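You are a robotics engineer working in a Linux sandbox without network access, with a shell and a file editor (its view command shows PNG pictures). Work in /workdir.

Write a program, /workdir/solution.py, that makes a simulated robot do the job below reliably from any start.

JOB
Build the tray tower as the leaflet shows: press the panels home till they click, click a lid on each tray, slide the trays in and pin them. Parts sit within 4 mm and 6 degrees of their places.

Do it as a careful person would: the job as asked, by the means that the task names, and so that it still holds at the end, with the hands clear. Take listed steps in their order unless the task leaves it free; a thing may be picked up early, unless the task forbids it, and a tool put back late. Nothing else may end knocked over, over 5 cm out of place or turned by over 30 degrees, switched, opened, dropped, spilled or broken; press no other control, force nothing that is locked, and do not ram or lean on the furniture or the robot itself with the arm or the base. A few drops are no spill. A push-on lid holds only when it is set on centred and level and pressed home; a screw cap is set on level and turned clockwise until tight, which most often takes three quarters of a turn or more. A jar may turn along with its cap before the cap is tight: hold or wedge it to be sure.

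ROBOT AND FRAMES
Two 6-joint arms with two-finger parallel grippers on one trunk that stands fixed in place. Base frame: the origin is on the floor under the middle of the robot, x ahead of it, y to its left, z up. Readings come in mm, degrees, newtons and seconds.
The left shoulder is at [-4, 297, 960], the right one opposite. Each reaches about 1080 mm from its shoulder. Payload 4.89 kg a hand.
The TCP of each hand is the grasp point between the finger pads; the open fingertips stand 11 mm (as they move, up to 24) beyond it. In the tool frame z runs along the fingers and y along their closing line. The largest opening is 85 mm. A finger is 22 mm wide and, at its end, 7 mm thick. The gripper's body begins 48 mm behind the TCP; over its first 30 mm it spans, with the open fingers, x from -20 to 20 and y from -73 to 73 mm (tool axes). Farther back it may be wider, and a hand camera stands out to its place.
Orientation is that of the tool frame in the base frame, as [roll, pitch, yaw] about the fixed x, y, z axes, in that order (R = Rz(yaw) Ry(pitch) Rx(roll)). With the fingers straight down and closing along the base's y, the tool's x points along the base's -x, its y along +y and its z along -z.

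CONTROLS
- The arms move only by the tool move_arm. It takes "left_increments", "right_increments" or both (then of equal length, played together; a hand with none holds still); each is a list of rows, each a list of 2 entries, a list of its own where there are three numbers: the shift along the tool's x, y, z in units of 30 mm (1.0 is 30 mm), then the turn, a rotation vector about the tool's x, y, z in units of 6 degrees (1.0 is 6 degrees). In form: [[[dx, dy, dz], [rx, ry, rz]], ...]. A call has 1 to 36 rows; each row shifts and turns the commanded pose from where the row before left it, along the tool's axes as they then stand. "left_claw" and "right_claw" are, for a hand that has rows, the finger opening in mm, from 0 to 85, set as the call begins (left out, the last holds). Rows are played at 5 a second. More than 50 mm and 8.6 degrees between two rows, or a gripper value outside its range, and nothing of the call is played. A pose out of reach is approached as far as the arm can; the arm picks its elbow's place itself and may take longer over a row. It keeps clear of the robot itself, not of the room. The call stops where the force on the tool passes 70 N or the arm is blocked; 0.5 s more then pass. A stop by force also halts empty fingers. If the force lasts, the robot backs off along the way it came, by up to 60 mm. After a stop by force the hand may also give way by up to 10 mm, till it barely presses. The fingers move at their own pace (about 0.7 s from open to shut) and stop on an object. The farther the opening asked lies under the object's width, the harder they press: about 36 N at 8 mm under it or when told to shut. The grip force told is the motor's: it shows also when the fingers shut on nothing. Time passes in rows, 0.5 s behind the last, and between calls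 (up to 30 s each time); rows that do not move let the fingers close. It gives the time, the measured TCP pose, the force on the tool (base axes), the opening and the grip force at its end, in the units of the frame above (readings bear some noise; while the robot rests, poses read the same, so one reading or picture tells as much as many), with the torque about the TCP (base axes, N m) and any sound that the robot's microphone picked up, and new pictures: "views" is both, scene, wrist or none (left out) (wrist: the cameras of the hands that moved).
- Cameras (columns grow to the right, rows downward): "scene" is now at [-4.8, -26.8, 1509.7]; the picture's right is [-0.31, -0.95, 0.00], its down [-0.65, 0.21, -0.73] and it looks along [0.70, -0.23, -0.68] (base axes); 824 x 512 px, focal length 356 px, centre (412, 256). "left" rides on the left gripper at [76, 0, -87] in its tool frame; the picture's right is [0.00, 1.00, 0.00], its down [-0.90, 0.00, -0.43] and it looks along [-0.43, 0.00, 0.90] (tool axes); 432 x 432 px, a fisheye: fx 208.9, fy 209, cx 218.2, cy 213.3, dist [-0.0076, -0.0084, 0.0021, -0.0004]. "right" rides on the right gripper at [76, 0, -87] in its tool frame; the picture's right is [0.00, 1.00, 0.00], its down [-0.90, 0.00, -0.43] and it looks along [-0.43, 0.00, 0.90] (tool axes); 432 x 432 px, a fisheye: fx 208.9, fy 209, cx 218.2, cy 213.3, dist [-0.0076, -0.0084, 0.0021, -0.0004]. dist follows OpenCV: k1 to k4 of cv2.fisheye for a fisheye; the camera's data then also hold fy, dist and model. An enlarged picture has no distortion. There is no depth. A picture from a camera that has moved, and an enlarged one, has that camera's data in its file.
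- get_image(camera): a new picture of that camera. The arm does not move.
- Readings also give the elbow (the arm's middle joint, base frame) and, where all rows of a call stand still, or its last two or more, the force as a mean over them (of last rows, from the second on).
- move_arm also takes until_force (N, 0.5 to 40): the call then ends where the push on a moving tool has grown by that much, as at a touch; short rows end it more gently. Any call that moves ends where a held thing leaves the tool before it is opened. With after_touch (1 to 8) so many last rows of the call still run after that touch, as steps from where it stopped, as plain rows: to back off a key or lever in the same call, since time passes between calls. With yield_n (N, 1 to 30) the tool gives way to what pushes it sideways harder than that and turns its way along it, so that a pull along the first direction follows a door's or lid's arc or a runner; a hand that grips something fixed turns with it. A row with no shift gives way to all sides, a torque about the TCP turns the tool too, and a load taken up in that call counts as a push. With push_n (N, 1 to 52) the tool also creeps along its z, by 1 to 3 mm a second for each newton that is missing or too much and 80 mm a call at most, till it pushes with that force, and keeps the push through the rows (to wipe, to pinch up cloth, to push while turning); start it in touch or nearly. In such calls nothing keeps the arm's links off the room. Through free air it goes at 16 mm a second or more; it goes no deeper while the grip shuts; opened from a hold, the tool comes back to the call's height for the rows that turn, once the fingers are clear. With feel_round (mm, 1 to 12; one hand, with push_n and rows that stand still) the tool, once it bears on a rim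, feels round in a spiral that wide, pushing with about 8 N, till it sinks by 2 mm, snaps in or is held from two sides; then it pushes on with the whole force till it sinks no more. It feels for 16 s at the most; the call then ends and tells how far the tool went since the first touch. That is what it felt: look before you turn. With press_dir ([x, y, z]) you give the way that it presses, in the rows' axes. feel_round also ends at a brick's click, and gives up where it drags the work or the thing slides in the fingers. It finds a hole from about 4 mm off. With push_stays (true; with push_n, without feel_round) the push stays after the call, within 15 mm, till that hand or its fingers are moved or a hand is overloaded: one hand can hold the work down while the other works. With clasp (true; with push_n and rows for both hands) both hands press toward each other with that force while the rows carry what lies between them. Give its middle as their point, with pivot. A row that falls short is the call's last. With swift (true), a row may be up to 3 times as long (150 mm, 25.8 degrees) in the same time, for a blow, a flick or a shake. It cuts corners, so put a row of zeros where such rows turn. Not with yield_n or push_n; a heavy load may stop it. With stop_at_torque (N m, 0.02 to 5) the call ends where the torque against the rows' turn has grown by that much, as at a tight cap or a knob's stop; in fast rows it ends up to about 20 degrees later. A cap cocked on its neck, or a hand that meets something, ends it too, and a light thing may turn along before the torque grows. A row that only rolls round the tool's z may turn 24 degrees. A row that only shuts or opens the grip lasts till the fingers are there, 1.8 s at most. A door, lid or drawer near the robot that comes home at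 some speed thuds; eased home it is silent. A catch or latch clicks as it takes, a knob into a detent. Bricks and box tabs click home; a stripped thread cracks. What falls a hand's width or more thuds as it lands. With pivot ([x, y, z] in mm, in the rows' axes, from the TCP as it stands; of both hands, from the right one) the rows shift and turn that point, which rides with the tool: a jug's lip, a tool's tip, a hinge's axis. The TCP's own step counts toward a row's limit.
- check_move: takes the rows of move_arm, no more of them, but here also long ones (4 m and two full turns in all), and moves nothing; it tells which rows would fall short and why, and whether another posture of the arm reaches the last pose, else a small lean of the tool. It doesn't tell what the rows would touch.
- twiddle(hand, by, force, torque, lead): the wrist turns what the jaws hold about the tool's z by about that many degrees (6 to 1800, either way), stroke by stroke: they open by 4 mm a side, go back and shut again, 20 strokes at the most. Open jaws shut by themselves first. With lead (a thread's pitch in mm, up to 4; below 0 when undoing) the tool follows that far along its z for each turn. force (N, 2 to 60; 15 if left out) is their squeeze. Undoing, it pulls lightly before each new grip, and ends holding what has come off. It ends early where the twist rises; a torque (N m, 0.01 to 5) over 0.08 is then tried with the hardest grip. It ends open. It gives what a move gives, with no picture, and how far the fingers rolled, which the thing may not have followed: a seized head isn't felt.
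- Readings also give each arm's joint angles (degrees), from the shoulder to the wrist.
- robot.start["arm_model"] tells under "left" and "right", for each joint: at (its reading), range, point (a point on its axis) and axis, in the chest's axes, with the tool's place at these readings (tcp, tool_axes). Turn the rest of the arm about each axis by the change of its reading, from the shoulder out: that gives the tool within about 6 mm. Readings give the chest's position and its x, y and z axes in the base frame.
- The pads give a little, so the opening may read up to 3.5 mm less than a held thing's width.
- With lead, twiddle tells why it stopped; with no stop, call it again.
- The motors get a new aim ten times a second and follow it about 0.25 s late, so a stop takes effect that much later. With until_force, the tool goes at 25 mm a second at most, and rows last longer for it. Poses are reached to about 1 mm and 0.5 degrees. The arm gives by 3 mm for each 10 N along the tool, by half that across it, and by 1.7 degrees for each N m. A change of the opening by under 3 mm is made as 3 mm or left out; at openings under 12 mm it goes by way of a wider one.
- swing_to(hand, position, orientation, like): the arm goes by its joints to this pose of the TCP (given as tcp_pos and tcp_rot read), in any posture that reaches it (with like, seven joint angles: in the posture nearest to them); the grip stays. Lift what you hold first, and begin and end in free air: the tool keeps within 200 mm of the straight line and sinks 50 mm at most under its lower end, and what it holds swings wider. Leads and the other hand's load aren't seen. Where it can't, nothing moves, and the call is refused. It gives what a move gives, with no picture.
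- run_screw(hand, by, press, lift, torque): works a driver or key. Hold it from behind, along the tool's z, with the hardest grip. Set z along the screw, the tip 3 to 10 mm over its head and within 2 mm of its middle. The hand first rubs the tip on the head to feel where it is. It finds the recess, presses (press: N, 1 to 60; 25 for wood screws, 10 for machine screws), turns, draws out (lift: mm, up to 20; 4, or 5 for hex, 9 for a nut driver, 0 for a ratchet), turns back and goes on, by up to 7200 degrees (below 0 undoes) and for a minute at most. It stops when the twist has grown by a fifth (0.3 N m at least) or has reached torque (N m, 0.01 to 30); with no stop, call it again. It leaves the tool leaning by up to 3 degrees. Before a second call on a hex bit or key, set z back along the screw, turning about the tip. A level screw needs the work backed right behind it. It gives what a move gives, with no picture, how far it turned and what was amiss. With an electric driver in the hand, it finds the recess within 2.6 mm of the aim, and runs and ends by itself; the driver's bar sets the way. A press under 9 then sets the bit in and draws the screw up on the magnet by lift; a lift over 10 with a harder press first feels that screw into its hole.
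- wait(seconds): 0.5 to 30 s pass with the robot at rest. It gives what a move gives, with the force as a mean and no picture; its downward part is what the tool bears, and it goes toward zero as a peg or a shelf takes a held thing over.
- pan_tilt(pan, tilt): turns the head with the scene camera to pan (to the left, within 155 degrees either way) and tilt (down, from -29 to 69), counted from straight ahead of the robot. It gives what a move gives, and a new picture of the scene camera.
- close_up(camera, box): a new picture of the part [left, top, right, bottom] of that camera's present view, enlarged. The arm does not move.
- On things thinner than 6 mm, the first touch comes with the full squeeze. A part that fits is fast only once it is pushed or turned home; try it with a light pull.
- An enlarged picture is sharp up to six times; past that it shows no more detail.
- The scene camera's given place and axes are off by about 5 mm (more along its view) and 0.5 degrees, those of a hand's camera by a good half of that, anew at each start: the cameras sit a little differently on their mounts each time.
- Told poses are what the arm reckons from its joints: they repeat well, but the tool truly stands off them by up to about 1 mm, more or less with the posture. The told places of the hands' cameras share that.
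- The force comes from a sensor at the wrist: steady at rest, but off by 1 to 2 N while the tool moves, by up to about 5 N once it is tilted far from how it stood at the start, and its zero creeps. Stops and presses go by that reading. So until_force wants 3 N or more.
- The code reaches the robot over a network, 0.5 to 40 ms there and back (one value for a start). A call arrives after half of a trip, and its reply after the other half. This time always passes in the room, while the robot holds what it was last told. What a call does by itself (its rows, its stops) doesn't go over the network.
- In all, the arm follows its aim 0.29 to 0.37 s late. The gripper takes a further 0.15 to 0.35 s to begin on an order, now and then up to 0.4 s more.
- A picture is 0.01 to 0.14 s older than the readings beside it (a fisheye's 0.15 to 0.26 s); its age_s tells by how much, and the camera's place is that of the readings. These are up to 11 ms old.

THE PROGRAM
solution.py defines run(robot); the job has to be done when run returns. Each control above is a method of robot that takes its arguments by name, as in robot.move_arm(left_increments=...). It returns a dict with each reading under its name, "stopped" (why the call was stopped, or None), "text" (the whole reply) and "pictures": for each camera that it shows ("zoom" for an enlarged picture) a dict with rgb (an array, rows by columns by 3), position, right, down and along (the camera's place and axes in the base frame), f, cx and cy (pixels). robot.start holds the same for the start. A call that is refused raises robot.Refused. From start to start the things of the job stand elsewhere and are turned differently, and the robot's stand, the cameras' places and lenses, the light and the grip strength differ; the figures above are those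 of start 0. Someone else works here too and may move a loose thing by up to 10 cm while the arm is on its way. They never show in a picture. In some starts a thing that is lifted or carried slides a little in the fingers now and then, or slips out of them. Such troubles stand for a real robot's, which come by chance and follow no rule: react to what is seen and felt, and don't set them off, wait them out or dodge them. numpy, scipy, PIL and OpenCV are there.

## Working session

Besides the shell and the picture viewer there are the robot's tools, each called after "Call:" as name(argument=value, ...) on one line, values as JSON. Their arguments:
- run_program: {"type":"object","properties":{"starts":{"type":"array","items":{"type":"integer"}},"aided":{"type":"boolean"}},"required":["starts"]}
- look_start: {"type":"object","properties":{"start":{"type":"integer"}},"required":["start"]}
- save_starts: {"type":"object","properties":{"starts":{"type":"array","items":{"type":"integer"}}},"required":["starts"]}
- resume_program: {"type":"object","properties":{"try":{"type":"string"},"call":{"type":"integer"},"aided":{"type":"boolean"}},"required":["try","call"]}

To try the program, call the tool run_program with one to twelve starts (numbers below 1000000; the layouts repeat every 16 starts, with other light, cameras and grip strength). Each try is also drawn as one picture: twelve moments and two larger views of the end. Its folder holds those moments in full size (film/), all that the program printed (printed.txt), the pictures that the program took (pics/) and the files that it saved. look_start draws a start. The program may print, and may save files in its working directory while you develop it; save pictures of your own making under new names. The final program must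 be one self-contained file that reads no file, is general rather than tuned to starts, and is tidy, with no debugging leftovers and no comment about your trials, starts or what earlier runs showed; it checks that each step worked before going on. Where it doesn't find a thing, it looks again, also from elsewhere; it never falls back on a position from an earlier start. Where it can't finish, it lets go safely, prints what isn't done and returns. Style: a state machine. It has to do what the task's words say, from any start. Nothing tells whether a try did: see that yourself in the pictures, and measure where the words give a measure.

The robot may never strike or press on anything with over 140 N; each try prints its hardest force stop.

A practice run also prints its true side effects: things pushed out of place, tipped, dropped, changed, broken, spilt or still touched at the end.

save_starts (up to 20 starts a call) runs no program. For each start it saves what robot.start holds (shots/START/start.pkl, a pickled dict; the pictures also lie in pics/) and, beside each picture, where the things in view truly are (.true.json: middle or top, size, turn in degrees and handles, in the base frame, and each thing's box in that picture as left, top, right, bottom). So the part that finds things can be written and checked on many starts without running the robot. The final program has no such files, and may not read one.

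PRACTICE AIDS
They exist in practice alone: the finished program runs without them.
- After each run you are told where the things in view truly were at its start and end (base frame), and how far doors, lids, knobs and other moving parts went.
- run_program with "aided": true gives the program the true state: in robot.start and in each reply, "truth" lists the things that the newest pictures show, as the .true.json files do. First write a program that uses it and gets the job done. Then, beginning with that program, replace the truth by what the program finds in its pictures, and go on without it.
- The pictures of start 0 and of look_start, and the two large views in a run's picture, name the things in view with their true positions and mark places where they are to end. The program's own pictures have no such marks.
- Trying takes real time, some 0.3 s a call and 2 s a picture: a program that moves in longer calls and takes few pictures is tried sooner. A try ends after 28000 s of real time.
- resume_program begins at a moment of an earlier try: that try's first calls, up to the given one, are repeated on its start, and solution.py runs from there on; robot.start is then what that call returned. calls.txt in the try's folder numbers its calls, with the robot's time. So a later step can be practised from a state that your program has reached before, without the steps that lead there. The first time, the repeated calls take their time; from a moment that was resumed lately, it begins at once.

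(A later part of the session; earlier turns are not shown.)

```bash
cd /workdir; cat src/e_survey.py src/f_motion.py
```

```text
# ---------------------------------------------------------------- finding things

COLOURS = {  # against the table, as logs: red over green, blue over green, brightness; the play in hue and in brightness
    "white": (-0.13, 0.13, 0.65, 0.14, 0.38), "wood": (-0.03, -0.08, 0.36, 0.08, 0.25),
    "grey": (-0.17, 0.20, -0.15, 0.12, 0.40), "black": (-0.10, 0.11, -1.10, 0.30, 0.55),
    "steel": (-0.13, 0.13, 0.10, 0.14, 0.70), "teal": (-0.88, 0.13, -0.50, 0.35, 0.80),
    "purple": (0.30, 0.80, -0.20, 0.38, 0.80), "green": (-1.03, -0.42, -0.40, 0.38, 0.80),
    "yellow": (0.06, -1.20, 0.00, 0.70, 0.80), "red": (1.18, 0.24, -0.60, 0.60, 0.80),
    "blue": (-0.58, 0.87, -0.30, 0.45, 0.80), "brown": (0.00, 0.00, -0.10, 0.09, 0.35),
}


def levelled(place):
    return flat(place[0, 3], place[1, 3], TABLE_HEIGHT, heading(place))


def grounded(place, eye):
    """The pose moved along the line of sight until it stands on the table."""
    way = place[:3, 3] - eye
    return levelled(shift(*(way * (TABLE_HEIGHT - place[2, 3]) / way[2])) @ place)


class Plan:
    """A picture redrawn as a level plane seen from above: rows run along the frame's x, columns along its y."""

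    def __init__(self, picture, frame, xs, ys, step, blockers=()):
        self.frame, self.step = frame @ shift(xs[0], ys[0]), step
        grid = np.stack(np.meshgrid(np.arange(0, xs[1] - xs[0], step), np.arange(0, ys[1] - ys[0], step), [0.0],
                                    indexing="ij"), axis=-1)[:, :, 0]
        points = apply(self.frame, grid)
        pixels = picture.project(points)
        self.logs = np.log(picture.sample(pixels) + 10)
        hidden = picture.hidden(points[::3, ::3], blockers).repeat(3, 0).repeat(3, 1)[:len(grid), :grid.shape[1]]
        self.seen = picture.inside(pixels) & ~hidden

    def place(self, row, column, yaw):
        return self.frame @ flat(row * self.step, column * self.step, 0, yaw)


def find_table(pictures, facing):
    """The table's frame: origin at its front corner by the wall, x to the back, y to the left."""
    step = 5.0
    depth, width = (int(size / step) for size in TABLE_SIZE)
    plans = [Plan(picture, flat(0, 0, TABLE_HEIGHT, facing), (-400, 1900), (-1150, 1150), step) for picture in pictures]
    middle = (plans[0].seen.shape[1] / 2, plans[0].seen.shape[0] / 2)

    def attempt(yaw):
        warp = cv2.getRotationMatrix2D(middle, -yaw, 1)
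        sides = []
        for axis, length in ((0, width), (1, depth)):
            clear = 0
            for plan in plans:
                logs = cv2.warpAffine(plan.logs, warp, plan.seen.shape[::-1])
                seen = cv2.warpAffine(plan.seen.astype(np.float32), warp, plan.seen.shape[::-1]) > 0.99
                change = np.roll(logs, -1, axis) - np.roll(logs, 1, axis)
                change = np.clip(change, -0.25, 0.25) * (np.roll(seen, -1, axis) & np.roll(seen, 1, axis))[..., None]
                mean = cv2.blur(change, (length, 1) if axis == 0 else (1, length), anchor=(0, 0), borderType=cv2.BORDER_CONSTANT)
                clear = clear + np.stack([mean.mean(axis=-1), 2 * (mean[..., 2] - mean[..., 0])])
            sides.append(np.sqrt(np.abs(clear)) * np.sign(clear))
        across, along = sides
        score = (across[0, :-depth, :-width] + np.abs(across[0, depth:, :-width]) / 2
                 - along[0, :-depth, :-width] + along[1, :-depth, width:])
        row, column = np.unravel_index(np.argmax(score), score.shape)
        x, y = cv2.invertAffineTransform(warp) @ (column, row, 1)
        return score[row, column], yaw, plans[0].place(y, x, yaw)

    _, rough, _ = max((attempt(yaw) for yaw in np.arange(-44, 45, 2.0)), key=lambda found: found[0])
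    score, _, frame = max((attempt(rough + yaw) for yaw in np.arange(-1, 1.1, 0.5)), key=lambda found: found[0])
    return frame, score


class Finder:
    """Looks all over the table in one picture: first for a part's colours, then for its edges."""

    STEP = 4.0

    def __init__(self, picture, table, blockers):
        self.picture, self.table, self.blockers = picture, table, blockers
        self.plans = {}
        plan = self.plan(0)
        front = slice(0, len(plan.seen) * 3 // 5)
        bare = plan.logs[front][plan.seen[front]]
        self.ground = np.median(bare, axis=0) if len(bare) else np.zeros(3)

    def plan(self, height):
        if height not in self.plans:
            self.plans[height] = Plan(self.picture, self.table @ shift(z=height), (0, TABLE_SIZE[0]),
                                      (0, TABLE_SIZE[1]), self.STEP, self.blockers)
        return self.plans[height]

    def likeness(self, colour, height):
        """How much each spot at a height looks like the colour, and whether it is in view."""
        plan = self.plan(height)
        red, green, blue = np.moveaxis(plan.logs - self.ground, -1, 0)
        reddish, bluish, bright, hue_play, bright_play = COLOURS[colour]
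        off = (((red - green - reddish) ** 2 + (blue - green - bluish) ** 2) / hue_play ** 2
               + ((red + green + blue) / 3 - bright) ** 2 / bright_play ** 2)
        return np.dstack([plan.seen / (1 + off ** 3), plan.seen]).astype(np.float32)

    def sections(self, members):
        """Level cuts through the coloured boxes, as masks round the origin, by colour and height."""
        cuts = []
        for shape, offset in members:
            for box, colour in shape.coloured:
                corners = box.placed(offset).wire(1000)
                low, high = corners.min(axis=0), corners.max(axis=0)
                if np.prod(high[:2] - low[:2]) > 100 and min(box.half) > 0.9:
                    shares = (0.5,) if high[2] - low[2] < 60 else (0.3, 0.8)
                    cuts += [(4 * round((low[2] + share * (high[2] - low[2])) / 4), colour, low[:2], high[:2])
                             for share in shares]
        half = int(max(np.linalg.norm(np.maximum(-low, high)) for _, _, low, high in cuts) / self.STEP) + 6
        ticks = self.STEP * np.arange(-half, half + 1)
        masks = {}
        for height, colour, low, high in sorted(cuts, key=lambda cut: cut[0]):
            rows, columns = (np.clip(np.minimum(ticks - low[i], high[i] - ticks) / self.STEP + 0.5, 0, 1) for i in (0, 1))
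            mask = np.outer(rows, columns).astype(np.float32)
            for key in masks:
                if key[0] != colour:
                    masks[key] *= 1 - mask
            masks[colour, height] = np.maximum(masks.get((colour, height), 0), mask)
        return masks

    def guesses(self, members, count, swing):
        """The poses at which the colours fit best, each with its score."""
        masks = self.sections(members)
        areas = {key: mask.sum() for key, mask in masks.items()}
        main = max(areas, key=areas.get)
        whole = np.maximum.reduce(list(masks.values()))
        ring = cv2.dilate(whole, np.ones((9, 9))) - cv2.dilate(whole, np.ones((5, 5)))
        weights = {key: np.sqrt(area) for key, area in areas.items() if area > 3}
        terms = [(self.likeness(*key), masks[key], weight / sum(weights.values())) for key, weight in weights.items()]
        terms.append((self.likeness(*main), ring, -0.7))
        yaws = np.arange(-swing, swing, 10 if len(whole) < 80 else 5)
        scores = np.zeros((len(yaws),) + self.plan(0).seen.shape, np.float32)
        for score, yaw in zip(scores, yaws):
            warp = cv2.getRotationMatrix2D(((len(whole) - 1) / 2,) * 2, float(yaw), 1)
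            for likeness, mask, weight in terms:
                sums = cv2.filter2D(likeness, -1, cv2.warpAffine(mask / mask.sum(), warp, mask.shape),
                                    borderType=cv2.BORDER_CONSTANT)
                score += weight * sums[..., 0] / np.maximum(sums[..., 1], 0.7)
        for _ in range(count):
            index, row, column = np.unravel_index(np.argmax(scores), scores.shape)
            yield scores[index, row, column], self.plan(0).place(row, column, yaws[index])
            scores[np.abs(wrap(yaws - yaws[index])) < 35, max(row - 7, 0):row + 8, max(column - 7, 0):column + 9] = -1

    def find(self, members, count=4, swing=180):
        """The pose at which the shapes stand on the table, or None."""
        best, best_mark = None, 0.0
        length = np.ptp(members[0][0].wire, axis=0)
        play = (14, max(14, length[1] / 10), 4, 0.3, 0.3, 9)
        for score, place in self.guesses(members, count, swing):
            if score < 0.3:
                break
            if any(box.distance(place[:3, 3]) < 10 for box in self.blockers):
                continue
            fit = Fit(members, place, [self.picture], play, self.blockers)
            mark = fit.quality + fit.agreement + score
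            if fit.quality > 0.55 and fit.count > 30 and mark > best_mark:
                best, best_mark = grounded(fit.place, self.picture.eye), mark
        return best


# ---------------------------------------------------------------- what is where, and moving among it

class Setback(Exception):
    """A step did not go as planned."""


class NoWay(Setback):
    """A hand has no clear way to a pose; it has not moved."""


class Thing:
    """A part. It stands by itself, or rides on its parent: another part or a hand."""

    def __init__(self, name, kind=None):
        self.name, self.kind = name, kind or name
        self.shape = SHAPES[self.kind]
        self.parent, self.offset, self.children = None, None, []
        self.doubt = 0.0     # how far its place may be off
        self.fitted = False  # it has been checked in its final seat

    @property
    def place(self):
        return self.offset if self.parent is None else self.parent.place @ self.offset

    @property
    def root(self):
        return self.parent.root if isinstance(self.parent, Thing) else self

    @property
    def known(self):
        return self.root.offset is not None

    def put(self, offset, parent=None):
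        if isinstance(self.parent, Thing):
            self.parent.children.remove(self)
        self.parent, self.offset = parent, None if offset is None else squared(offset)
        if isinstance(parent, Thing):
            parent.children.append(self)

    @contextmanager
    def imagined(self, offset, parent=None):
        before = self.offset, self.parent
        self.put(offset, parent)
        try:
            yield
        finally:
            self.put(*before)

    def family(self):
        return [self] + [thing for child in self.children for thing in child.family()]

    def members(self):
        """The shapes of this part and of all that rides on it, with their poses in its frame."""
        return [(self.shape, EYE)] + [(shape, child.offset @ offset)
                                      for child in self.children for shape, offset in child.members()]

    def wire(self):
        return np.vstack([apply(offset, shape.wire) for shape, offset in self.members()])

    def boxes(self, grow=0.0):
        place = self.place
        return [box.placed(place, grow) for box in self.shape.boxes]


class Room:
    """The table with the wall at its right edge, and the things on it."""

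    def __init__(self, things):
        self.table = Thing("table")
        self.things = things

    def boxes(self, without=(), grow=0.0):
        return [box for thing in self.things if thing.known and thing not in without for box in thing.boxes(grow)]

    def keep_out(self):
        """The next table and the back of this one; all of it, as long as something tall has not been found."""
        depth, width = TABLE_SIZE
        zones = [Box((0, depth), (width + 15, 2 * width), (-20, 150)), Box((depth - 40, depth), (0, 2 * width), (0, 900))]
        lost = [thing for thing in self.things if not thing.known]
        if any(thing.root.kind in ("rack", "block", "base") for thing in lost):
            zones.append(Box((0, depth), (0, width), (-20, 185)))
        if any(thing.kind == "leaflet" for thing in lost):
            zones.append(Box((430, depth), (150, width), (0, 280)))
        return [zone.placed(self.table.place) for zone in zones]

    def margins(self, hand, tools, gap, load=None, ignore=(), beside=()):
        """For each tool pose, the room to spare before the arm, the hand or its load meets a limit.

        load is a thing with its pose in the tool frame. Things in ignore count for nothing; those in beside
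        are worked on: the pads and the load may touch them, and the rest of the hand may come close.
        """
        tools = np.asarray(tools)
        joints, spare, balls = hand.arm.solve(tools)
        low, high = hand.arm.limits.T
        centres, radii = balls[..., :3], balls[..., 3]
        to_table = inv(self.table.place)
        on_table = apply(to_table, centres)
        margin = np.min([3 * np.minimum(joints - low - 4, high - joints - 4).min(axis=1), spare - 7,
                         3 * (62 - np.abs(joints[:, 4] - 90)),
                         (on_table[..., 1] - radii - 7 - self.table.doubt).min(axis=1),
                         (on_table[..., 2] - radii - 12).min(axis=1),
                         (np.hypot(centres[..., 0], centres[..., 1]) - radii - 130).min(axis=1)], axis=0)
        if margin.min() < -25:
            return margin

        points, slack = gripper_points(gap)
        touching = slack < 2
        if load:
            wire = apply(load[1], load[0].wire())
            points, slack = np.vstack([points, wire]), np.r_[slack, np.full(len(wire), 1.5)]
            touching = np.r_[touching, np.ones(len(wire), bool)]
            ignore = list(ignore) + load[0].family()
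        points = points @ tools[:, :3, :3].transpose(0, 2, 1) + tools[:, None, :3, 3]
        on_table = apply(to_table, points)
        wall = on_table[..., 1] - self.table.doubt
        gaps = [np.where(touching, 4 * wall, wall - 8),
                np.where(touching, 10 * on_table[..., 2] + 35, 4 * (on_table[..., 2] - slack))]
        other = hand.other.resting_balls()
        gaps.append(ball_gaps(centres, other[None]) - radii - 30)
        gaps += [ball_gaps(points[:, ::7], other[None]) - 30, ball_gaps(points[:, ::7], balls[:, :24]) - 12]
        margin = np.min([margin] + [gap.min(axis=1) for gap in gaps], axis=0)

        lows, highs = points.min(axis=1), points.max(axis=1)
        lowest = (centres[..., 2] - radii).min()
        solids = [(box, False) for box in self.keep_out()]
        solids += [(box, thing in beside) for thing in self.things if thing.known and thing not in ignore
                   for box in thing.boxes(0 if thing in beside else thing.root.doubt)]
        for box, worked_on in solids:
            extent = np.abs(box.frame[:3, :3]) @ box.half + 35
            if box.frame[2, 3] + extent[2] > lowest:
                margin = np.minimum(margin, (box.distance(centres) - radii - 12).min(axis=1))
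            near = np.all((lows < box.frame[:3, 3] + extent) & (highs > box.frame[:3, 3] - extent), axis=1)
            if near.any():
                which = ~touching if worked_on else slice(None)
                clear = (box.distance(points[near][:, which]) - slack[which]).min(axis=1)
                margin[near] = np.minimum(margin[near], clear * (4 if worked_on else 1))
        return margin

    def margin(self, *args, **options):
        return self.margins(*args, **options).min()

    def route(self, hand, start, goal, gap, load):
        """Tool poses from start to goal, clear of everything; None if there is no way."""
        ends = [self.margin(hand, [end], gap, load) for end in (start, goal)]
        if ends[1] < -3:
            return None

        def attempt(stops):
            path = [start]
            for stop in stops:
                leg = glide(hand.arm, path[-1], stop)
                if leg is None:
                    return None
                path += leg
            places = np.array(path)[:, :3, 3]
            needed = np.minimum(12, np.min([end - 1.5 + 0.1 * np.linalg.norm(places - tool[:3, 3], axis=1)
                                            for end, tool in zip(ends, (start, goal))], axis=0))
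            for some in (slice(2, None, 5), slice(None)):
                if len(path[some]) and np.any(self.margins(hand, path[some], gap, load) < needed[some]):
                    return None
            return path

        def raised(tool, height, back=0.0):
            toward = unit((hand.foot - tool[:3, 3]) * (1, 1, 0))
            return shift(*(back * toward + (0, 0, max(height - tool[2, 3], 0)))) @ tool

        def ways():
            yield [goal]
            top = max(start[2, 3], goal[2, 3])
            for back, rise in itertools.product((0, 50), (0, 25, 50, 80, 120, 170, 230)):
                yield [raised(start, top + rise, back), raised(goal, top + rise, back), goal]
            chance = np.random.default_rng(0)
            for _ in range(150):
                height = top + chance.uniform(0, 220)
                middle = (start[:3, 3] + goal[:3, 3]) / 2 + chance.uniform(-160, 160, 3)
                via = shift(middle[0], middle[1], height) @ pointing(chance.uniform(-180, 180), chance.uniform(-15, 15))
                yield [raised(start, chance.uniform(start[2, 3], height), chance.choice((0, 40))), via,
                       raised(goal, chance.uniform(goal[2, 3], height), chance.choice((0, 40))), goal]

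        return next(filter(None, map(attempt, ways())), None)


def ball_gaps(points, balls):
    """For each pose and each of its points, the distance to the nearest ball."""
    return (np.linalg.norm(points[:, :, None] - balls[:, None, :, :3], axis=-1) - balls[:, None, :, 3]).min(axis=2)


def gripper_points(gap):
    """Points on the gripper, and the distance that each is to keep from things."""
    return gripper_points_at(int(round(gap)))


@lru_cache(maxsize=None)
def gripper_points_at(gap):
    wires = [box.wire(8 if i < 2 else 16) for i, box in enumerate(gripper_boxes(gap))]
    return np.vstack(wires), np.hstack([np.full(len(wire), 1.5 if i < 2 else 4.0) for i, wire in enumerate(wires)])


def line(start, goal, step):
    """Evenly spaced poses on the straight way, without the start."""
    spin = Rotation.from_matrix(start[:3, :3].T @ goal[:3, :3]).as_rotvec(degrees=True)
    way = goal[:3, 3] - start[:3, 3]
    count = int(max(1, np.ceil(max(np.linalg.norm(way) / step, np.linalg.norm(spin) / min(step, 7)))))
    return [shift(*(way * share)) @ start @ from_twist(np.r_[0, 0, 0, spin * share])
            for share in np.arange(1, count + 1) / count]


def glide(arm, start, goal):
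    """Poses on the straight way that ease in and out, rolling the way round that the wrist allows."""
    axis = np.cross(start[:3, 2], goal[:3, 2])
    swing = unit(axis) * np.degrees(np.arctan2(np.linalg.norm(axis), start[:3, 2] @ goal[:3, 2]))
    roll = heading(inv(from_twist(np.r_[0, 0, 0, swing]) @ start) @ goal)
    way = goal[:3, 3] - start[:3, 3]
    if max(np.linalg.norm(way), abs(roll), np.linalg.norm(swing)) < 0.01:
        return []
    for total in (roll, roll - np.copysign(360, roll)):
        count = 1 + int(1.4 * max(np.linalg.norm(way) / 44, np.hypot(total, np.linalg.norm(swing)) / 8)) + 1
        time = np.arange(1, count + 1) / count
        path = [pose(from_twist(np.r_[0, 0, 0, swing * share])[:3, :3] @ start[:3, :3], start[:3, 3] + way * share)
                @ turn("z", total * share) for share in time - 0.45 * np.sin(2 * np.pi * time) / (2 * np.pi)]
        if np.abs(np.diff(arm.solve(np.array([start] + path))[0][:, 5])).max() < 90:
            return path
    return None


class Hand:
    """One arm with its gripper and camera."""

    def __init__(self, name, link, room):
        self.name, self.link, self.room = name, link, room
        start = link.robot.start
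        self.arm = Arm(start["arm_model"][name], np.array(start["chest position"]))
        self.foot = self.arm.foot * self.arm.mirror
        self.lens = Picture(start["pictures"][name])
        self.correction = EYE
        self.calibrated = False
        self.aim = self.place
        self.rest = None
        self.other = None
        self.load = None

    @property
    def place(self):
        reading = self.link.reading
        return pose(Rotation.from_euler("xyz", reading[self.name + "_tcp_rot"], degrees=True).as_matrix(),
                    reading[self.name + "_tcp_pos"])

    @property
    def gap(self):
        return float(np.clip(self.link.reading[self.name + "_finger_gap"], 0, OPEN))

    @property
    def force(self):
        return np.array(self.link.reading[self.name + "_ft_force"])

    def carrying(self):
        return self.load and (self.load, self.load.offset)

    def balls(self, tool):
        body = [np.r_[apply(tool, centre), radius] for centre, radius in
                (((0, 0, -10), 62), ((0, 0, -70), 78), ((80, 0, -100), 30))]
        return np.vstack([self.arm.solve(tool)[2], body])

    def resting_balls(self):
        """The room that this arm takes up while the other one works."""
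        return self.balls(self.place if self.rest is None else self.rest)

    def play(self, path, gap=None, still=1, free=True, **options):
        """Runs through the poses. Returns why the robot stopped, or None. free: the tool touches nothing."""
        path = list(path)
        path += [path[-1] if path else self.aim] * still
        if gap is not None:
            options[self.name + "_claw"] = float(np.clip(gap, 0, OPEN))
        stopped = None
        while path and not stopped:
            rows = []
            for tool in path[:36]:
                twist = to_twist(inv(self.aim) @ tool)
                rows.append([(twist[:3] / 30).tolist(), (twist[3:] / 6).tolist()])
                self.aim = tool
            path = path[36:]
            stopped = self.link.call("move_arm", **{self.name + "_increments": rows}, **options)["stopped"]
        distance, angle = difference(self.aim, self.place)
        if stopped or "push_n" in options or (free and (distance > 3 or angle > 1.2)):
            self.aim = self.place
        elif free:
            self.aim = self.aim @ from_twist(0.25 * to_twist(inv(self.aim) @ self.place))
        return stopped

    def slide_by(self, way, step=5.0, **options):
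        """Shifts the tool in a straight line, maybe in touch with something."""
        return self.play(line(self.aim, shift(*way) @ self.aim, step), free=False, **options)

    def settle(self, goal, point):
        """Creeps up on the goal until the point, given in the tool frame, is where it belongs."""
        self.play(line(self.aim, goal, 5))
        for _ in range(4):
            miss = apply(goal, point) - apply(self.place, point)
            if np.linalg.norm(miss[:2]) < 0.25:
                return
            self.play([shift(*(0.8 * miss)) @ self.aim], free=False)

    def travel(self, goal, gap=None):
        """Goes to the goal round everything that is known."""
        for _ in range(2):
            path = self.room.route(self, self.aim, goal, self.gap if gap is None else max(gap, self.gap), self.carrying())
            if path is None:
                raise NoWay(f"the {self.name} hand finds no clear way")
            stopped = self.play(path[1:], gap)
            if stopped:
                raise Setback(f"the {self.name} hand was stopped on its way: {stopped}")
            distance, angle = difference(goal, self.place)
            if distance < 3 and angle < 1.5:
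                return
        raise Setback(f"the {self.name} hand does not get to its goal")

    def face(self, point, views):
        """Goes to the first of the views of the point that it can reach: (yaw, pitch, distance) of the camera."""
        bearing = np.degrees(np.arctan2(point[1] - self.foot[1], point[0] - self.foot[0]))
        for yaw, pitch, distance in views:
            tool = pointing(bearing + yaw, pitch - 10.5)
            sight = tool @ CAMERA @ turn("x", 15)
            tool = shift(*(point - distance * sight[:3, 2] - sight[:3, 3])) @ tool
            if self.room.margin(self, [tool], self.gap, self.carrying()) > 10:
                with suppress(NoWay):
                    self.travel(tool)
                    return True
        return False

    def picture(self, points=None):
        """The whole picture of this hand's camera, or an enlarged one of the points."""
        self.lens.frame = self.place @ CAMERA @ self.correction
        boxes = [box.placed(self.place, 1.5) for box in gripper_boxes(self.gap)[:-1]]
        return Picture(self.link.picture(self.name, self.lens, points), self.correction, boxes)


class Link:
    """The calls to the robot, with its latest readings and the clicks that it has heard."""

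    def __init__(self, robot):
        self.robot = robot
        self.reading = dict(robot.start)
        self.clicks = 0

    def call(self, control, **arguments):
        try:
            reply = getattr(self.robot, control)(**arguments)
        except self.robot.Refused as refusal:
            raise Setback(f"{control} was refused: {refusal}") from refusal
        self.reading.update(reply)
        self.clicks += sum(text.count("snap") + text.count("click")
                           for text in reply["text"].splitlines() if text.startswith("heard"))
        return reply

    def picture(self, camera, view, points):
        if points is None:
            return self.call("get_image", camera=camera)["pictures"][camera]
        pixels = view.project(points)
        size = np.array(view.rgb.shape[1::-1])
        reach = size if view.bend is None else 0.85 * view.focal
        low = np.maximum(np.maximum(pixels.min(axis=0) - 5, view.middle - reach), 0)
        high = np.minimum(np.minimum(pixels.max(axis=0) + 5, view.middle + reach), size - 1)
        if np.any(high - low < 12):
            raise Setback(f"the {camera} camera does not face what it is to look at")
        return self.call("close_up", camera=camera, box=np.r_[low, high].astype(int).tolist())["pictures"]["zoom"]
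```

```bash
cd /workdir; cat src/g_plan.py src/h_eyes.py
```

```text
# ---------------------------------------------------------------- choosing grasps and places

class State(Enum):
    SURVEY = auto()
    SEARCH = auto()
    PLAN = auto()
    PICK = auto()
    CARRY = auto()
    PRESS = auto()
    SLIDE = auto()
    THREAD = auto()
    LAY = auto()
    RELEASE = auto()
    CHECK = auto()
    RECOVER = auto()
    FINISH = auto()
    DONE = auto()


HOVER = 55.0        # the height over a grasp from which the hand looks, and to which it lifts
AMPLE = 14.0        # more room than this makes a move no better
LEANS = (0, 10, -10, 20, -20, 30, -30, 40, -40)
TRAY_ENTRY = -100.0

Grasp = namedtuple("Grasp", "tool lean width opening cost")
Move = namedtuple("Move", "thing seat hand grasp")


def grasps_at(spot, yaws, width, opening, cost=0.0, leans=LEANS):
    """Tool poses in a part's frame that pinch it at the spot, with the pads' lowest corner at the spot's height."""
    def tool(yaw, lean):
        tips = shift(np.clip(0.24 * lean, -7, 7), 0, 11 * abs(np.sin(np.radians(lean))))
        return shift(*spot) @ turn("z", yaw) @ tips @ pointing(0, lean) @ shift(z=-fingertip(width))

    return [Grasp(tool(yaw, lean), lean, width, opening, cost + max(0.1 * lean, -0.15 * lean))
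            for yaw in yaws for lean in leans]


ACROSS, LENGTHWISE = (90, -90), (0, 180)
GRASPS = {
    **dict.fromkeys(PANELS, grasps_at((0, 0, PANEL_HEIGHT - 22), ACROSS, 6, 24)),
    "top": grasps_at((0, 0, TOP_PLATE + 3), ACROSS, 14, 32) + grasps_at((0, 0, TOP_PLATE + 3), LENGTHWISE, 44, 62, 2),
    "lid": grasps_at((0, 0, LID_PLATE + 1.3), ACROSS, 12, 28) + grasps_at((0, 0, LID_PLATE + 1.3), LENGTHWISE, 36, 52, 2),
    "pin": grasps_at((0, 0, PIN_LENGTH - PIN_HEAD + 2), range(0, 360, 30), 18, 38),
}
TRAY_GRASPS = (grasps_at((0, -65, 2), ACROSS, 26, 40, 1, LEANS + (15, 25, 35))
               + grasps_at((0, 0, 3), ACROSS, 54, 68) + grasps_at((0, 25, 3), ACROSS, 54, 68, 1))
OPEN_TRAY_GRASPS = grasps_at((0, -57.5, 4.5), LENGTHWISE, 33, 48, 2)


def grasps_of(thing):
    """The ways to hold a part. A closed tray can be lifted by its lid, and the tower by its top."""
    riders = [grasp._replace(tool=child.offset @ grasp.tool, cost=grasp.cost + 1)
              for child in thing.children if child.kind in ("lid", "top") for grasp in GRASPS[child.kind]]
    if thing.kind in TRAYS:
        return TRAY_GRASPS + (riders or OPEN_TRAY_GRASPS)
    return GRASPS.get(thing.kind, riders)


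class Seat:
    """Where a part is to go: a pose on its parent (None: on the table), and the shifts that lead there."""

    def __init__(self, parent, offset, lead_in, action, way_out=(0, 0, HOVER)):
        self.parent, self.offset, self.lead_in, self.action, self.way_out = parent, offset, lead_in, action, way_out

    @property
    def frame(self):
        return EYE if self.parent is None else self.parent.place

    def place(self, off=(0, 0, 0)):
        return self.frame @ shift(*off) @ self.offset

    def neighbours(self):
        return self.parent.root.family() if self.parent else []


def table_seat(place):
    return Seat(None, place, [(0, 0, 35)], State.LAY)


def lid_seats(tray):
    return [Seat(tray, ON_TRAY @ turn("z", yaw), [(0, 0, 45), (0, 0, 9)], State.PRESS) for yaw in (0, 180)]


def tower_seats(base, kind):
    offset = IN_TOWER[kind]
    if kind in TRAYS:
        return [Seat(base, offset, [(0, TRAY_ENTRY - 12, 45), (0, TRAY_ENTRY, 3)], State.SLIDE, (0, -30, 35))]
    if kind == "pin":
        return [Seat(base, offset @ turn("z", yaw), [(0, 0, 140)], State.THREAD, (0, -10, HOVER))
                for yaw in range(0, 360, 30)]
    if kind == "top":
        return [Seat(base, offset, [(0, 0, 45), (0, 0, 13)], State.PRESS)]
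    if kind == "back":
        return [Seat(base, offset @ turn("z", yaw), [(0, 0, 45), (0, 0, 17)], State.PRESS) for yaw in (0, 180)]
    return [Seat(base, offset, [(0, -16, 45), (0, -3, 17)], State.PRESS)]


class Planner:
    """Chooses the next part to move, the hand, the grasp and the seat."""

    def __init__(self, room, parts, hands):
        self.room, self.parts, self.hands = room, parts, hands
        self.base = parts["base"]
        self.lids = [thing for thing in parts.values() if thing.kind == "lid"]
        self.favourite = None
        self.failures = Counter()

    def note_failure(self, move):
        self.failures[move.thing, move.hand, move.grasp.tool.tobytes()] += 1

    def forget_failure(self, move):
        self.failures[move.thing, move.hand, move.grasp.tool.tobytes()] -= 1

    def pick_margin(self, hand, thing, grasp):
        tools = [shift(z=rise) @ thing.place @ grasp.tool for rise in (0, 18, 36, HOVER)]
        return self.room.margin(hand, tools, grasp.opening, ignore=[thing], beside=thing.root.family())

    def seat_margin(self, hand, thing, grasp, seat):
        stops = list(seat.lead_in) + [np.array(seat.lead_in[-1]) / 2, (0, 0, 0)]
        margin = self.room.margin(hand, [seat.place(off) @ grasp.tool for off in stops], grasp.width,
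                                  (thing, inv(grasp.tool)), beside=seat.neighbours())
        if margin < 0:
            return margin
        leaving = [seat.place(off) @ grasp.tool for off in ((0, 0, 0), seat.way_out)]
        return min(margin, self.room.margin(hand, leaving, grasp.width + 10, ignore=thing.family(),
                                            beside=seat.neighbours()))

    def holds(self, thing, action, steepest=90):
        """Each hand and grasp with its cost, the cheapest first. Pressing is best done upright."""
        options = [(grasp.cost + 0.004 * grasp.lean ** 2 * (action is State.PRESS) + 3 * (hand is not self.favourite)
                    + 2 * (not hand.calibrated) + 4 * self.failures[thing, hand, grasp.tool.tobytes()], hand, grasp)
                   for hand in self.hands for grasp in grasps_of(thing)
                   if action is not State.PRESS or abs(grasp.lean) <= steepest]
        return sorted(options, key=lambda option: option[0])

    def has_way(self, move):
        thing, seat, hand, grasp = move
        return self.room.route(hand, shift(z=HOVER) @ thing.place @ grasp.tool, seat.place(seat.lead_in[0]) @ grasp.tool,
                               grasp.width, (thing, inv(grasp.tool))) is not None

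    def direct(self, things, seats, least=0.0, steepest=90):
        """The best move that takes one of the things straight to one of the seats, or None."""
        best, best_mark = None, -np.inf
        options = [hold + (thing,) for thing in things for hold in self.holds(thing, seats[0].action, steepest)]
        for cost, hand, grasp, thing in sorted(options, key=lambda option: option[0]):
            if AMPLE - cost <= best_mark:
                break
            room = self.pick_margin(hand, thing, grasp)
            for seat in seats:
                if room < least or min(room, AMPLE) - cost <= best_mark:
                    break
                margin = min(room, self.seat_margin(hand, thing, grasp, seat), AMPLE)
                move = Move(thing, seat, hand, grasp)
                if margin >= least and margin - cost > best_mark and self.has_way(move):
                    best, best_mark = move, margin - cost
        return best

    def can_seat(self, thing, seats, least, steepest=90):
        """Whether some hand could put the thing into one of the seats, were it holding it."""
        return any(self.seat_margin(hand, thing, grasp, seat) >= least
                   for _, hand, grasp in self.holds(thing, seats[0].action, steepest) for seat in seats)

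    def free_spots(self, thing, yaws, spacing, clearance):
        """Poses on the table that keep clear of its edges and of all other things, the nearest first."""
        table = self.room.table.place
        here = apply(inv(table), thing.place[:3, 3])
        spots = [flat(here[0] + spacing * i, here[1] + spacing * j, 0, yaw)
                 for i in range(-16, 17) for j in range(-16, 17) for yaw in yaws]
        spots.sort(key=lambda spot: np.linalg.norm(spot[:2, 3] - here[:2]) + abs(wrap(heading(spot) - yaws[0])))
        wire = thing.shape.wire
        others = self.room.boxes(thing.family())
        for spot in spots:
            points = apply(spot, wire)
            if points[:, :2].min() < 20 or points[:, 0].max() > 480 or points[:, 1].max() > TABLE_SIZE[1] - 20:
                continue
            place = table @ spot
            points, own = apply(place, wire), [box.placed(place) for box in thing.shape.boxes]
            if all(box.distance(points).min() > clearance and min(mine.distance(box.frame[:3, 3]) for mine in own) > 0
                   for box in others):
                yield place

    def relocation(self, thing, suits, yaws, spacing=40, clearance=16):
        """A move to a free spot on the table at which suits() holds, or None."""
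        for least in (8.0, 0.0):
            holds = [(hand, grasp) for _, hand, grasp in self.holds(thing, State.LAY)
                     if self.pick_margin(hand, thing, grasp) >= least]
            for place in itertools.islice(self.free_spots(thing, yaws, spacing, clearance), 250):
                seat = table_seat(place)
                move = next((Move(thing, seat, hand, grasp) for hand, grasp in holds[:8]
                             if self.seat_margin(hand, thing, grasp, seat) >= least), None)
                if move:
                    with thing.imagined(place):
                        good = suits(least)
                    if good and self.has_way(move):
                        return move
        return None

    def by_any_way(self, things, seats):
        """A direct move, else one that first lays a thing where the hands get at it better."""
        def moves():
            yield self.direct(things, seats, least=4, steepest=30)
            for thing in things:
                if thing.parent is None:
                    yield self.relocation(thing, lambda least: self.direct([thing], seats, max(least, 5), steepest=20),
                                          (-90, -45, -135, 0, 180, 90))
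            yield self.direct(things, seats)

        return next(filter(None, moves()), None)

    def tower_is_open(self, least):
        """Whether the trays that are still out, and the pin, can be brought in as the tower now stands."""
        return all(self.can_seat(self.parts[name], tower_seats(self.base, name), least)
                   for name in TRAYS + ("pin",) if not self.parts[name].fitted)

    def tray_move(self, tray):
        seats = tower_seats(self.base, tray.kind)
        if not self.tower_is_open(2):
            return self.relocation(self.base, lambda least: self.tower_is_open(least + 2),
                                   (-90, -70, -110, -50, -130, -30), spacing=20, clearance=8)
        if tray.children:
            return self.by_any_way([tray], seats)
        lids = [lid for lid in self.lids if lid.parent is None]

        def lies_well(least):
            return self.can_seat(lids[0], lid_seats(tray), least, steepest=20) and self.direct([tray], seats, least)

        move = None if lies_well(6) else self.relocation(tray, lambda least: lies_well(least + 7),
                                                         (-90, -60, -120, -30, -150))
        return move or self.by_any_way(lids, lid_seats(tray))

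    def put_away(self, move):
        """A seat for the held thing that is no step forward: its holder, or a free spot on the table."""
        thing, _, hand, grasp = move
        grasp = grasp._replace(tool=inv(thing.offset))
        if thing.kind in IN_HOLDER:
            holder = self.parts["block" if thing.kind == "pin" else "rack"]
            seats = [Seat(holder, IN_HOLDER[thing.kind] @ turn("z", yaw), [(0, 0, 48)], State.LAY)
                     for yaw in range(0, 360, {"pin": 30, "back": 180}.get(thing.kind, 360))] if holder.known else []
        else:
            yaw = heading(inv(self.room.table.place) @ thing.place)
            seats = map(table_seat, self.free_spots(thing, yaw + np.array([0, 45, -45, 90, -90]), 40, 14))
        return next((seat for seat in itertools.islice(seats, 200) if self.seat_margin(hand, thing, grasp, seat) >= 0), None)

    def next_move(self, name):
        """The next move toward fitting the named part, or None if there is none."""
        part = self.parts[name]
        if name in TRAYS:
            return self.tray_move(part)
        return self.by_any_way([part], tower_seats(self.base, name))


# ---------------------------------------------------------------- keeping track of things

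SURE = 0.5           # the share of a part's outline that has to show where it is expected
SCENE_DOUBT = 20.0
HAND_DOUBT = 6.0
OVERVIEWS = [(yaw, pitch, distance) for distance in (340, 420) for pitch in (10, 25, 40, 55)
             for yaw in (0, 35, -35, 80, -80)]


class Eyes:
    """Finds the things with the three cameras and keeps their places up to date."""

    def __init__(self, link, room, parts, hands):
        self.link, self.room, self.parts, self.hands = link, room, parts, hands
        self.scene_lens = Picture(link.robot.start["pictures"]["scene"])

    def standing(self):
        """The things that stand on the table by themselves."""
        return [thing for thing in self.room.things if thing.parent is None and thing.known]

    def lost(self):
        return [thing for thing in self.room.things if thing.parent is None and not thing.known]

    def scene_picture(self, data):
        boxes = [box.placed(hand.place, 8) for hand in self.hands for box in gripper_boxes(hand.gap)]
        balls = np.vstack([hand.arm.solve(hand.place)[2] + (0, 0, 0, 8) for hand in self.hands])
        return Picture(data, EYE, boxes, balls)

    def work_area(self):
        """Points that span the part of the table that the arms can reach."""
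        return apply(self.room.table.place, list(itertools.product(
            np.linspace(0, 560, 8), np.linspace(0, TABLE_SIZE[1], 10), (0, 130))))

    def find_table(self, data):
        self.scene_lens = picture = self.scene_picture(data)
        ahead = picture.frame[:3, 2]
        place, score = find_table([picture], np.degrees(np.arctan2(ahead[1], ahead[0])) + 15)
        fit = Fit(SHAPES["table"], place, [picture], (16, 16, 4, 0.2, 0.2, 2))
        debug("table", score, fit.quality)
        if score < 0.6 or fit.quality < 0.35:
            raise Setback("the table is not in view")
        self.room.table.put(levelled(fit.place))
        self.room.table.doubt = SCENE_DOUBT

    def scan_scene(self):
        leaflet = apply(self.room.table.place, [(640, 250, 280), (640, 750, 280)])
        data = self.link.picture("scene", self.scene_lens, np.vstack([self.work_area(), leaflet]))
        for thing in self.lost():
            self.find(thing, self.scene_picture(data), SCENE_DOUBT)

    def find(self, thing, picture, doubt):
        """Looks for the thing all over the table."""
        finder = Finder(picture, self.room.table.place, self.room.boxes(thing.family(), 2))
        place = finder.find(thing.members(), swing=35 if thing.kind == "leaflet" else 180)
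        debug("find", thing.name, None if place is None else (place[:2, 3], heading(place)))
        if place is not None:
            thing.put(place)
            thing.doubt = doubt

    def fit(self, thing, picture, play, members=None):
        return Fit(members or thing.members(), levelled(thing.place), [picture], play, self.room.boxes(thing.family(), 1))

    def locate(self, thing, picture, reach=6.0, members=None):
        """Measures a thing near where it is thought to stand. Tells whether it is there."""
        reach += thing.doubt
        fit = self.fit(thing, picture, (reach, reach, 1.5, 0.1, 0.1, 2 + reach / 3), members)
        debug("locate", thing.name, to_twist(inv(thing.place) @ fit.place), fit.quality, fit.count, fit.spread[[0, 1, 5]], fit=fit)
        if fit.quality < SURE or fit.count < 40 or fit.spread[:2].max() > 1.2:
            return False
        thing.put(fit.place)
        thing.doubt = 0.0
        return True

    def see_load(self, hand, picture):
        """Measures how the held thing sits in the fingers. Tells whether it shows."""
        load = hand.load
        fit = Fit(load.members(), load.place, [picture], (6, 0.7, 5, 0.4, 7, 0.4), frame=hand.place)
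        debug("load", load.name, to_twist(inv(hand.place) @ fit.place @ inv(load.offset)), fit.quality, fit.count, fit.spread, fit=fit)
        if fit.quality < SURE or fit.count < 25:
            return False
        load.put(inv(hand.place) @ fit.place, hand)
        return True

    def shows(self, thing, picture):
        points = apply(thing.place, thing.shape.wire)
        clear = picture.inside(picture.project(points)) & ~picture.hidden(points, self.room.boxes(thing.family()))
        return clear.mean() > 0.7 and picture.scale(points.mean(axis=0)) > 0.35

    def review(self, hand):
        """Checks all that the hand's camera shows, and looks for what is missing."""
        picture = hand.picture()
        if hand.calibrated:
            for thing in self.standing():
                if thing.kind == "leaflet":
                    if thing.doubt:
                        self.locate(thing, picture)
                elif self.shows(thing, picture) and not self.locate(thing, picture):
                    self.find(thing, picture, HAND_DOUBT)
            if self.room.table.doubt and self.locate(self.room.table, picture):
                self.room.table.put(levelled(self.room.table.place))
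        for thing in self.lost():
            self.find(thing, picture, HAND_DOUBT)

    def calibrate(self, hand):
        """Works out how the hand's camera sits on its mount, from views of the base from all sides."""
        base = self.parts["base"]
        sights = []
        for yaw, pitch in ((0, 15), (0, 42), (80, 28), (-80, 28), (40, 20), (-40, 20), (120, 15), (-120, 15)):
            middle = apply(base.place, (0, 0, BASE_HEIGHT))
            views = [(yaw, pitch + more, distance) for distance in (250, 320) for more in (0, 12, -12)]
            if len(sights) < 5 and hand.face(middle, views):
                picture = hand.picture(apply(base.place, base.wire()))
                fit = self.fit(base, picture, (base.doubt + 8, base.doubt + 8, 5, 1, 1, 5))
                debug("cal", yaw, pitch, fit.quality, fit.count, fit=fit)
                if fit.quality > SURE:
                    sights.append((picture.told, inv(picture.told) @ fit.place @ shift(z=BASE_HEIGHT)))
                    base.put(levelled(fit.place))
                    base.doubt = HAND_DOUBT
        if len(sights) < 3:
            base.put(None)
            raise Setback(f"the {hand.name} camera has too few views of the base")

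        def misfit(values):
            seen = base.place @ flat(*values[6:]) @ shift(z=BASE_HEIGHT)
            misses = [to_twist(inv(seen) @ camera @ from_twist(values[:6]) @ sight) / (0.3, 0.3, 0.3, 0.15, 0.15, 0.1)
                      for camera, sight in sights]
            return np.r_[np.ravel(misses), values[:6] / (3, 3, 3, 0.3, 0.3, 0.3), values[8]]

        solution = least_squares(misfit, np.zeros(10))
        debug("calibrated", hand.name, solution.x, np.abs(solution.fun).max())
        if np.abs(solution.fun).max() > 10:
            raise Setback(f"the {hand.name} camera's views of the base do not agree")
        hand.correction, hand.calibrated = from_twist(solution.x[:6]), True
        base.put(base.place @ flat(*solution.x[6:]))
        base.doubt = 0.0
```

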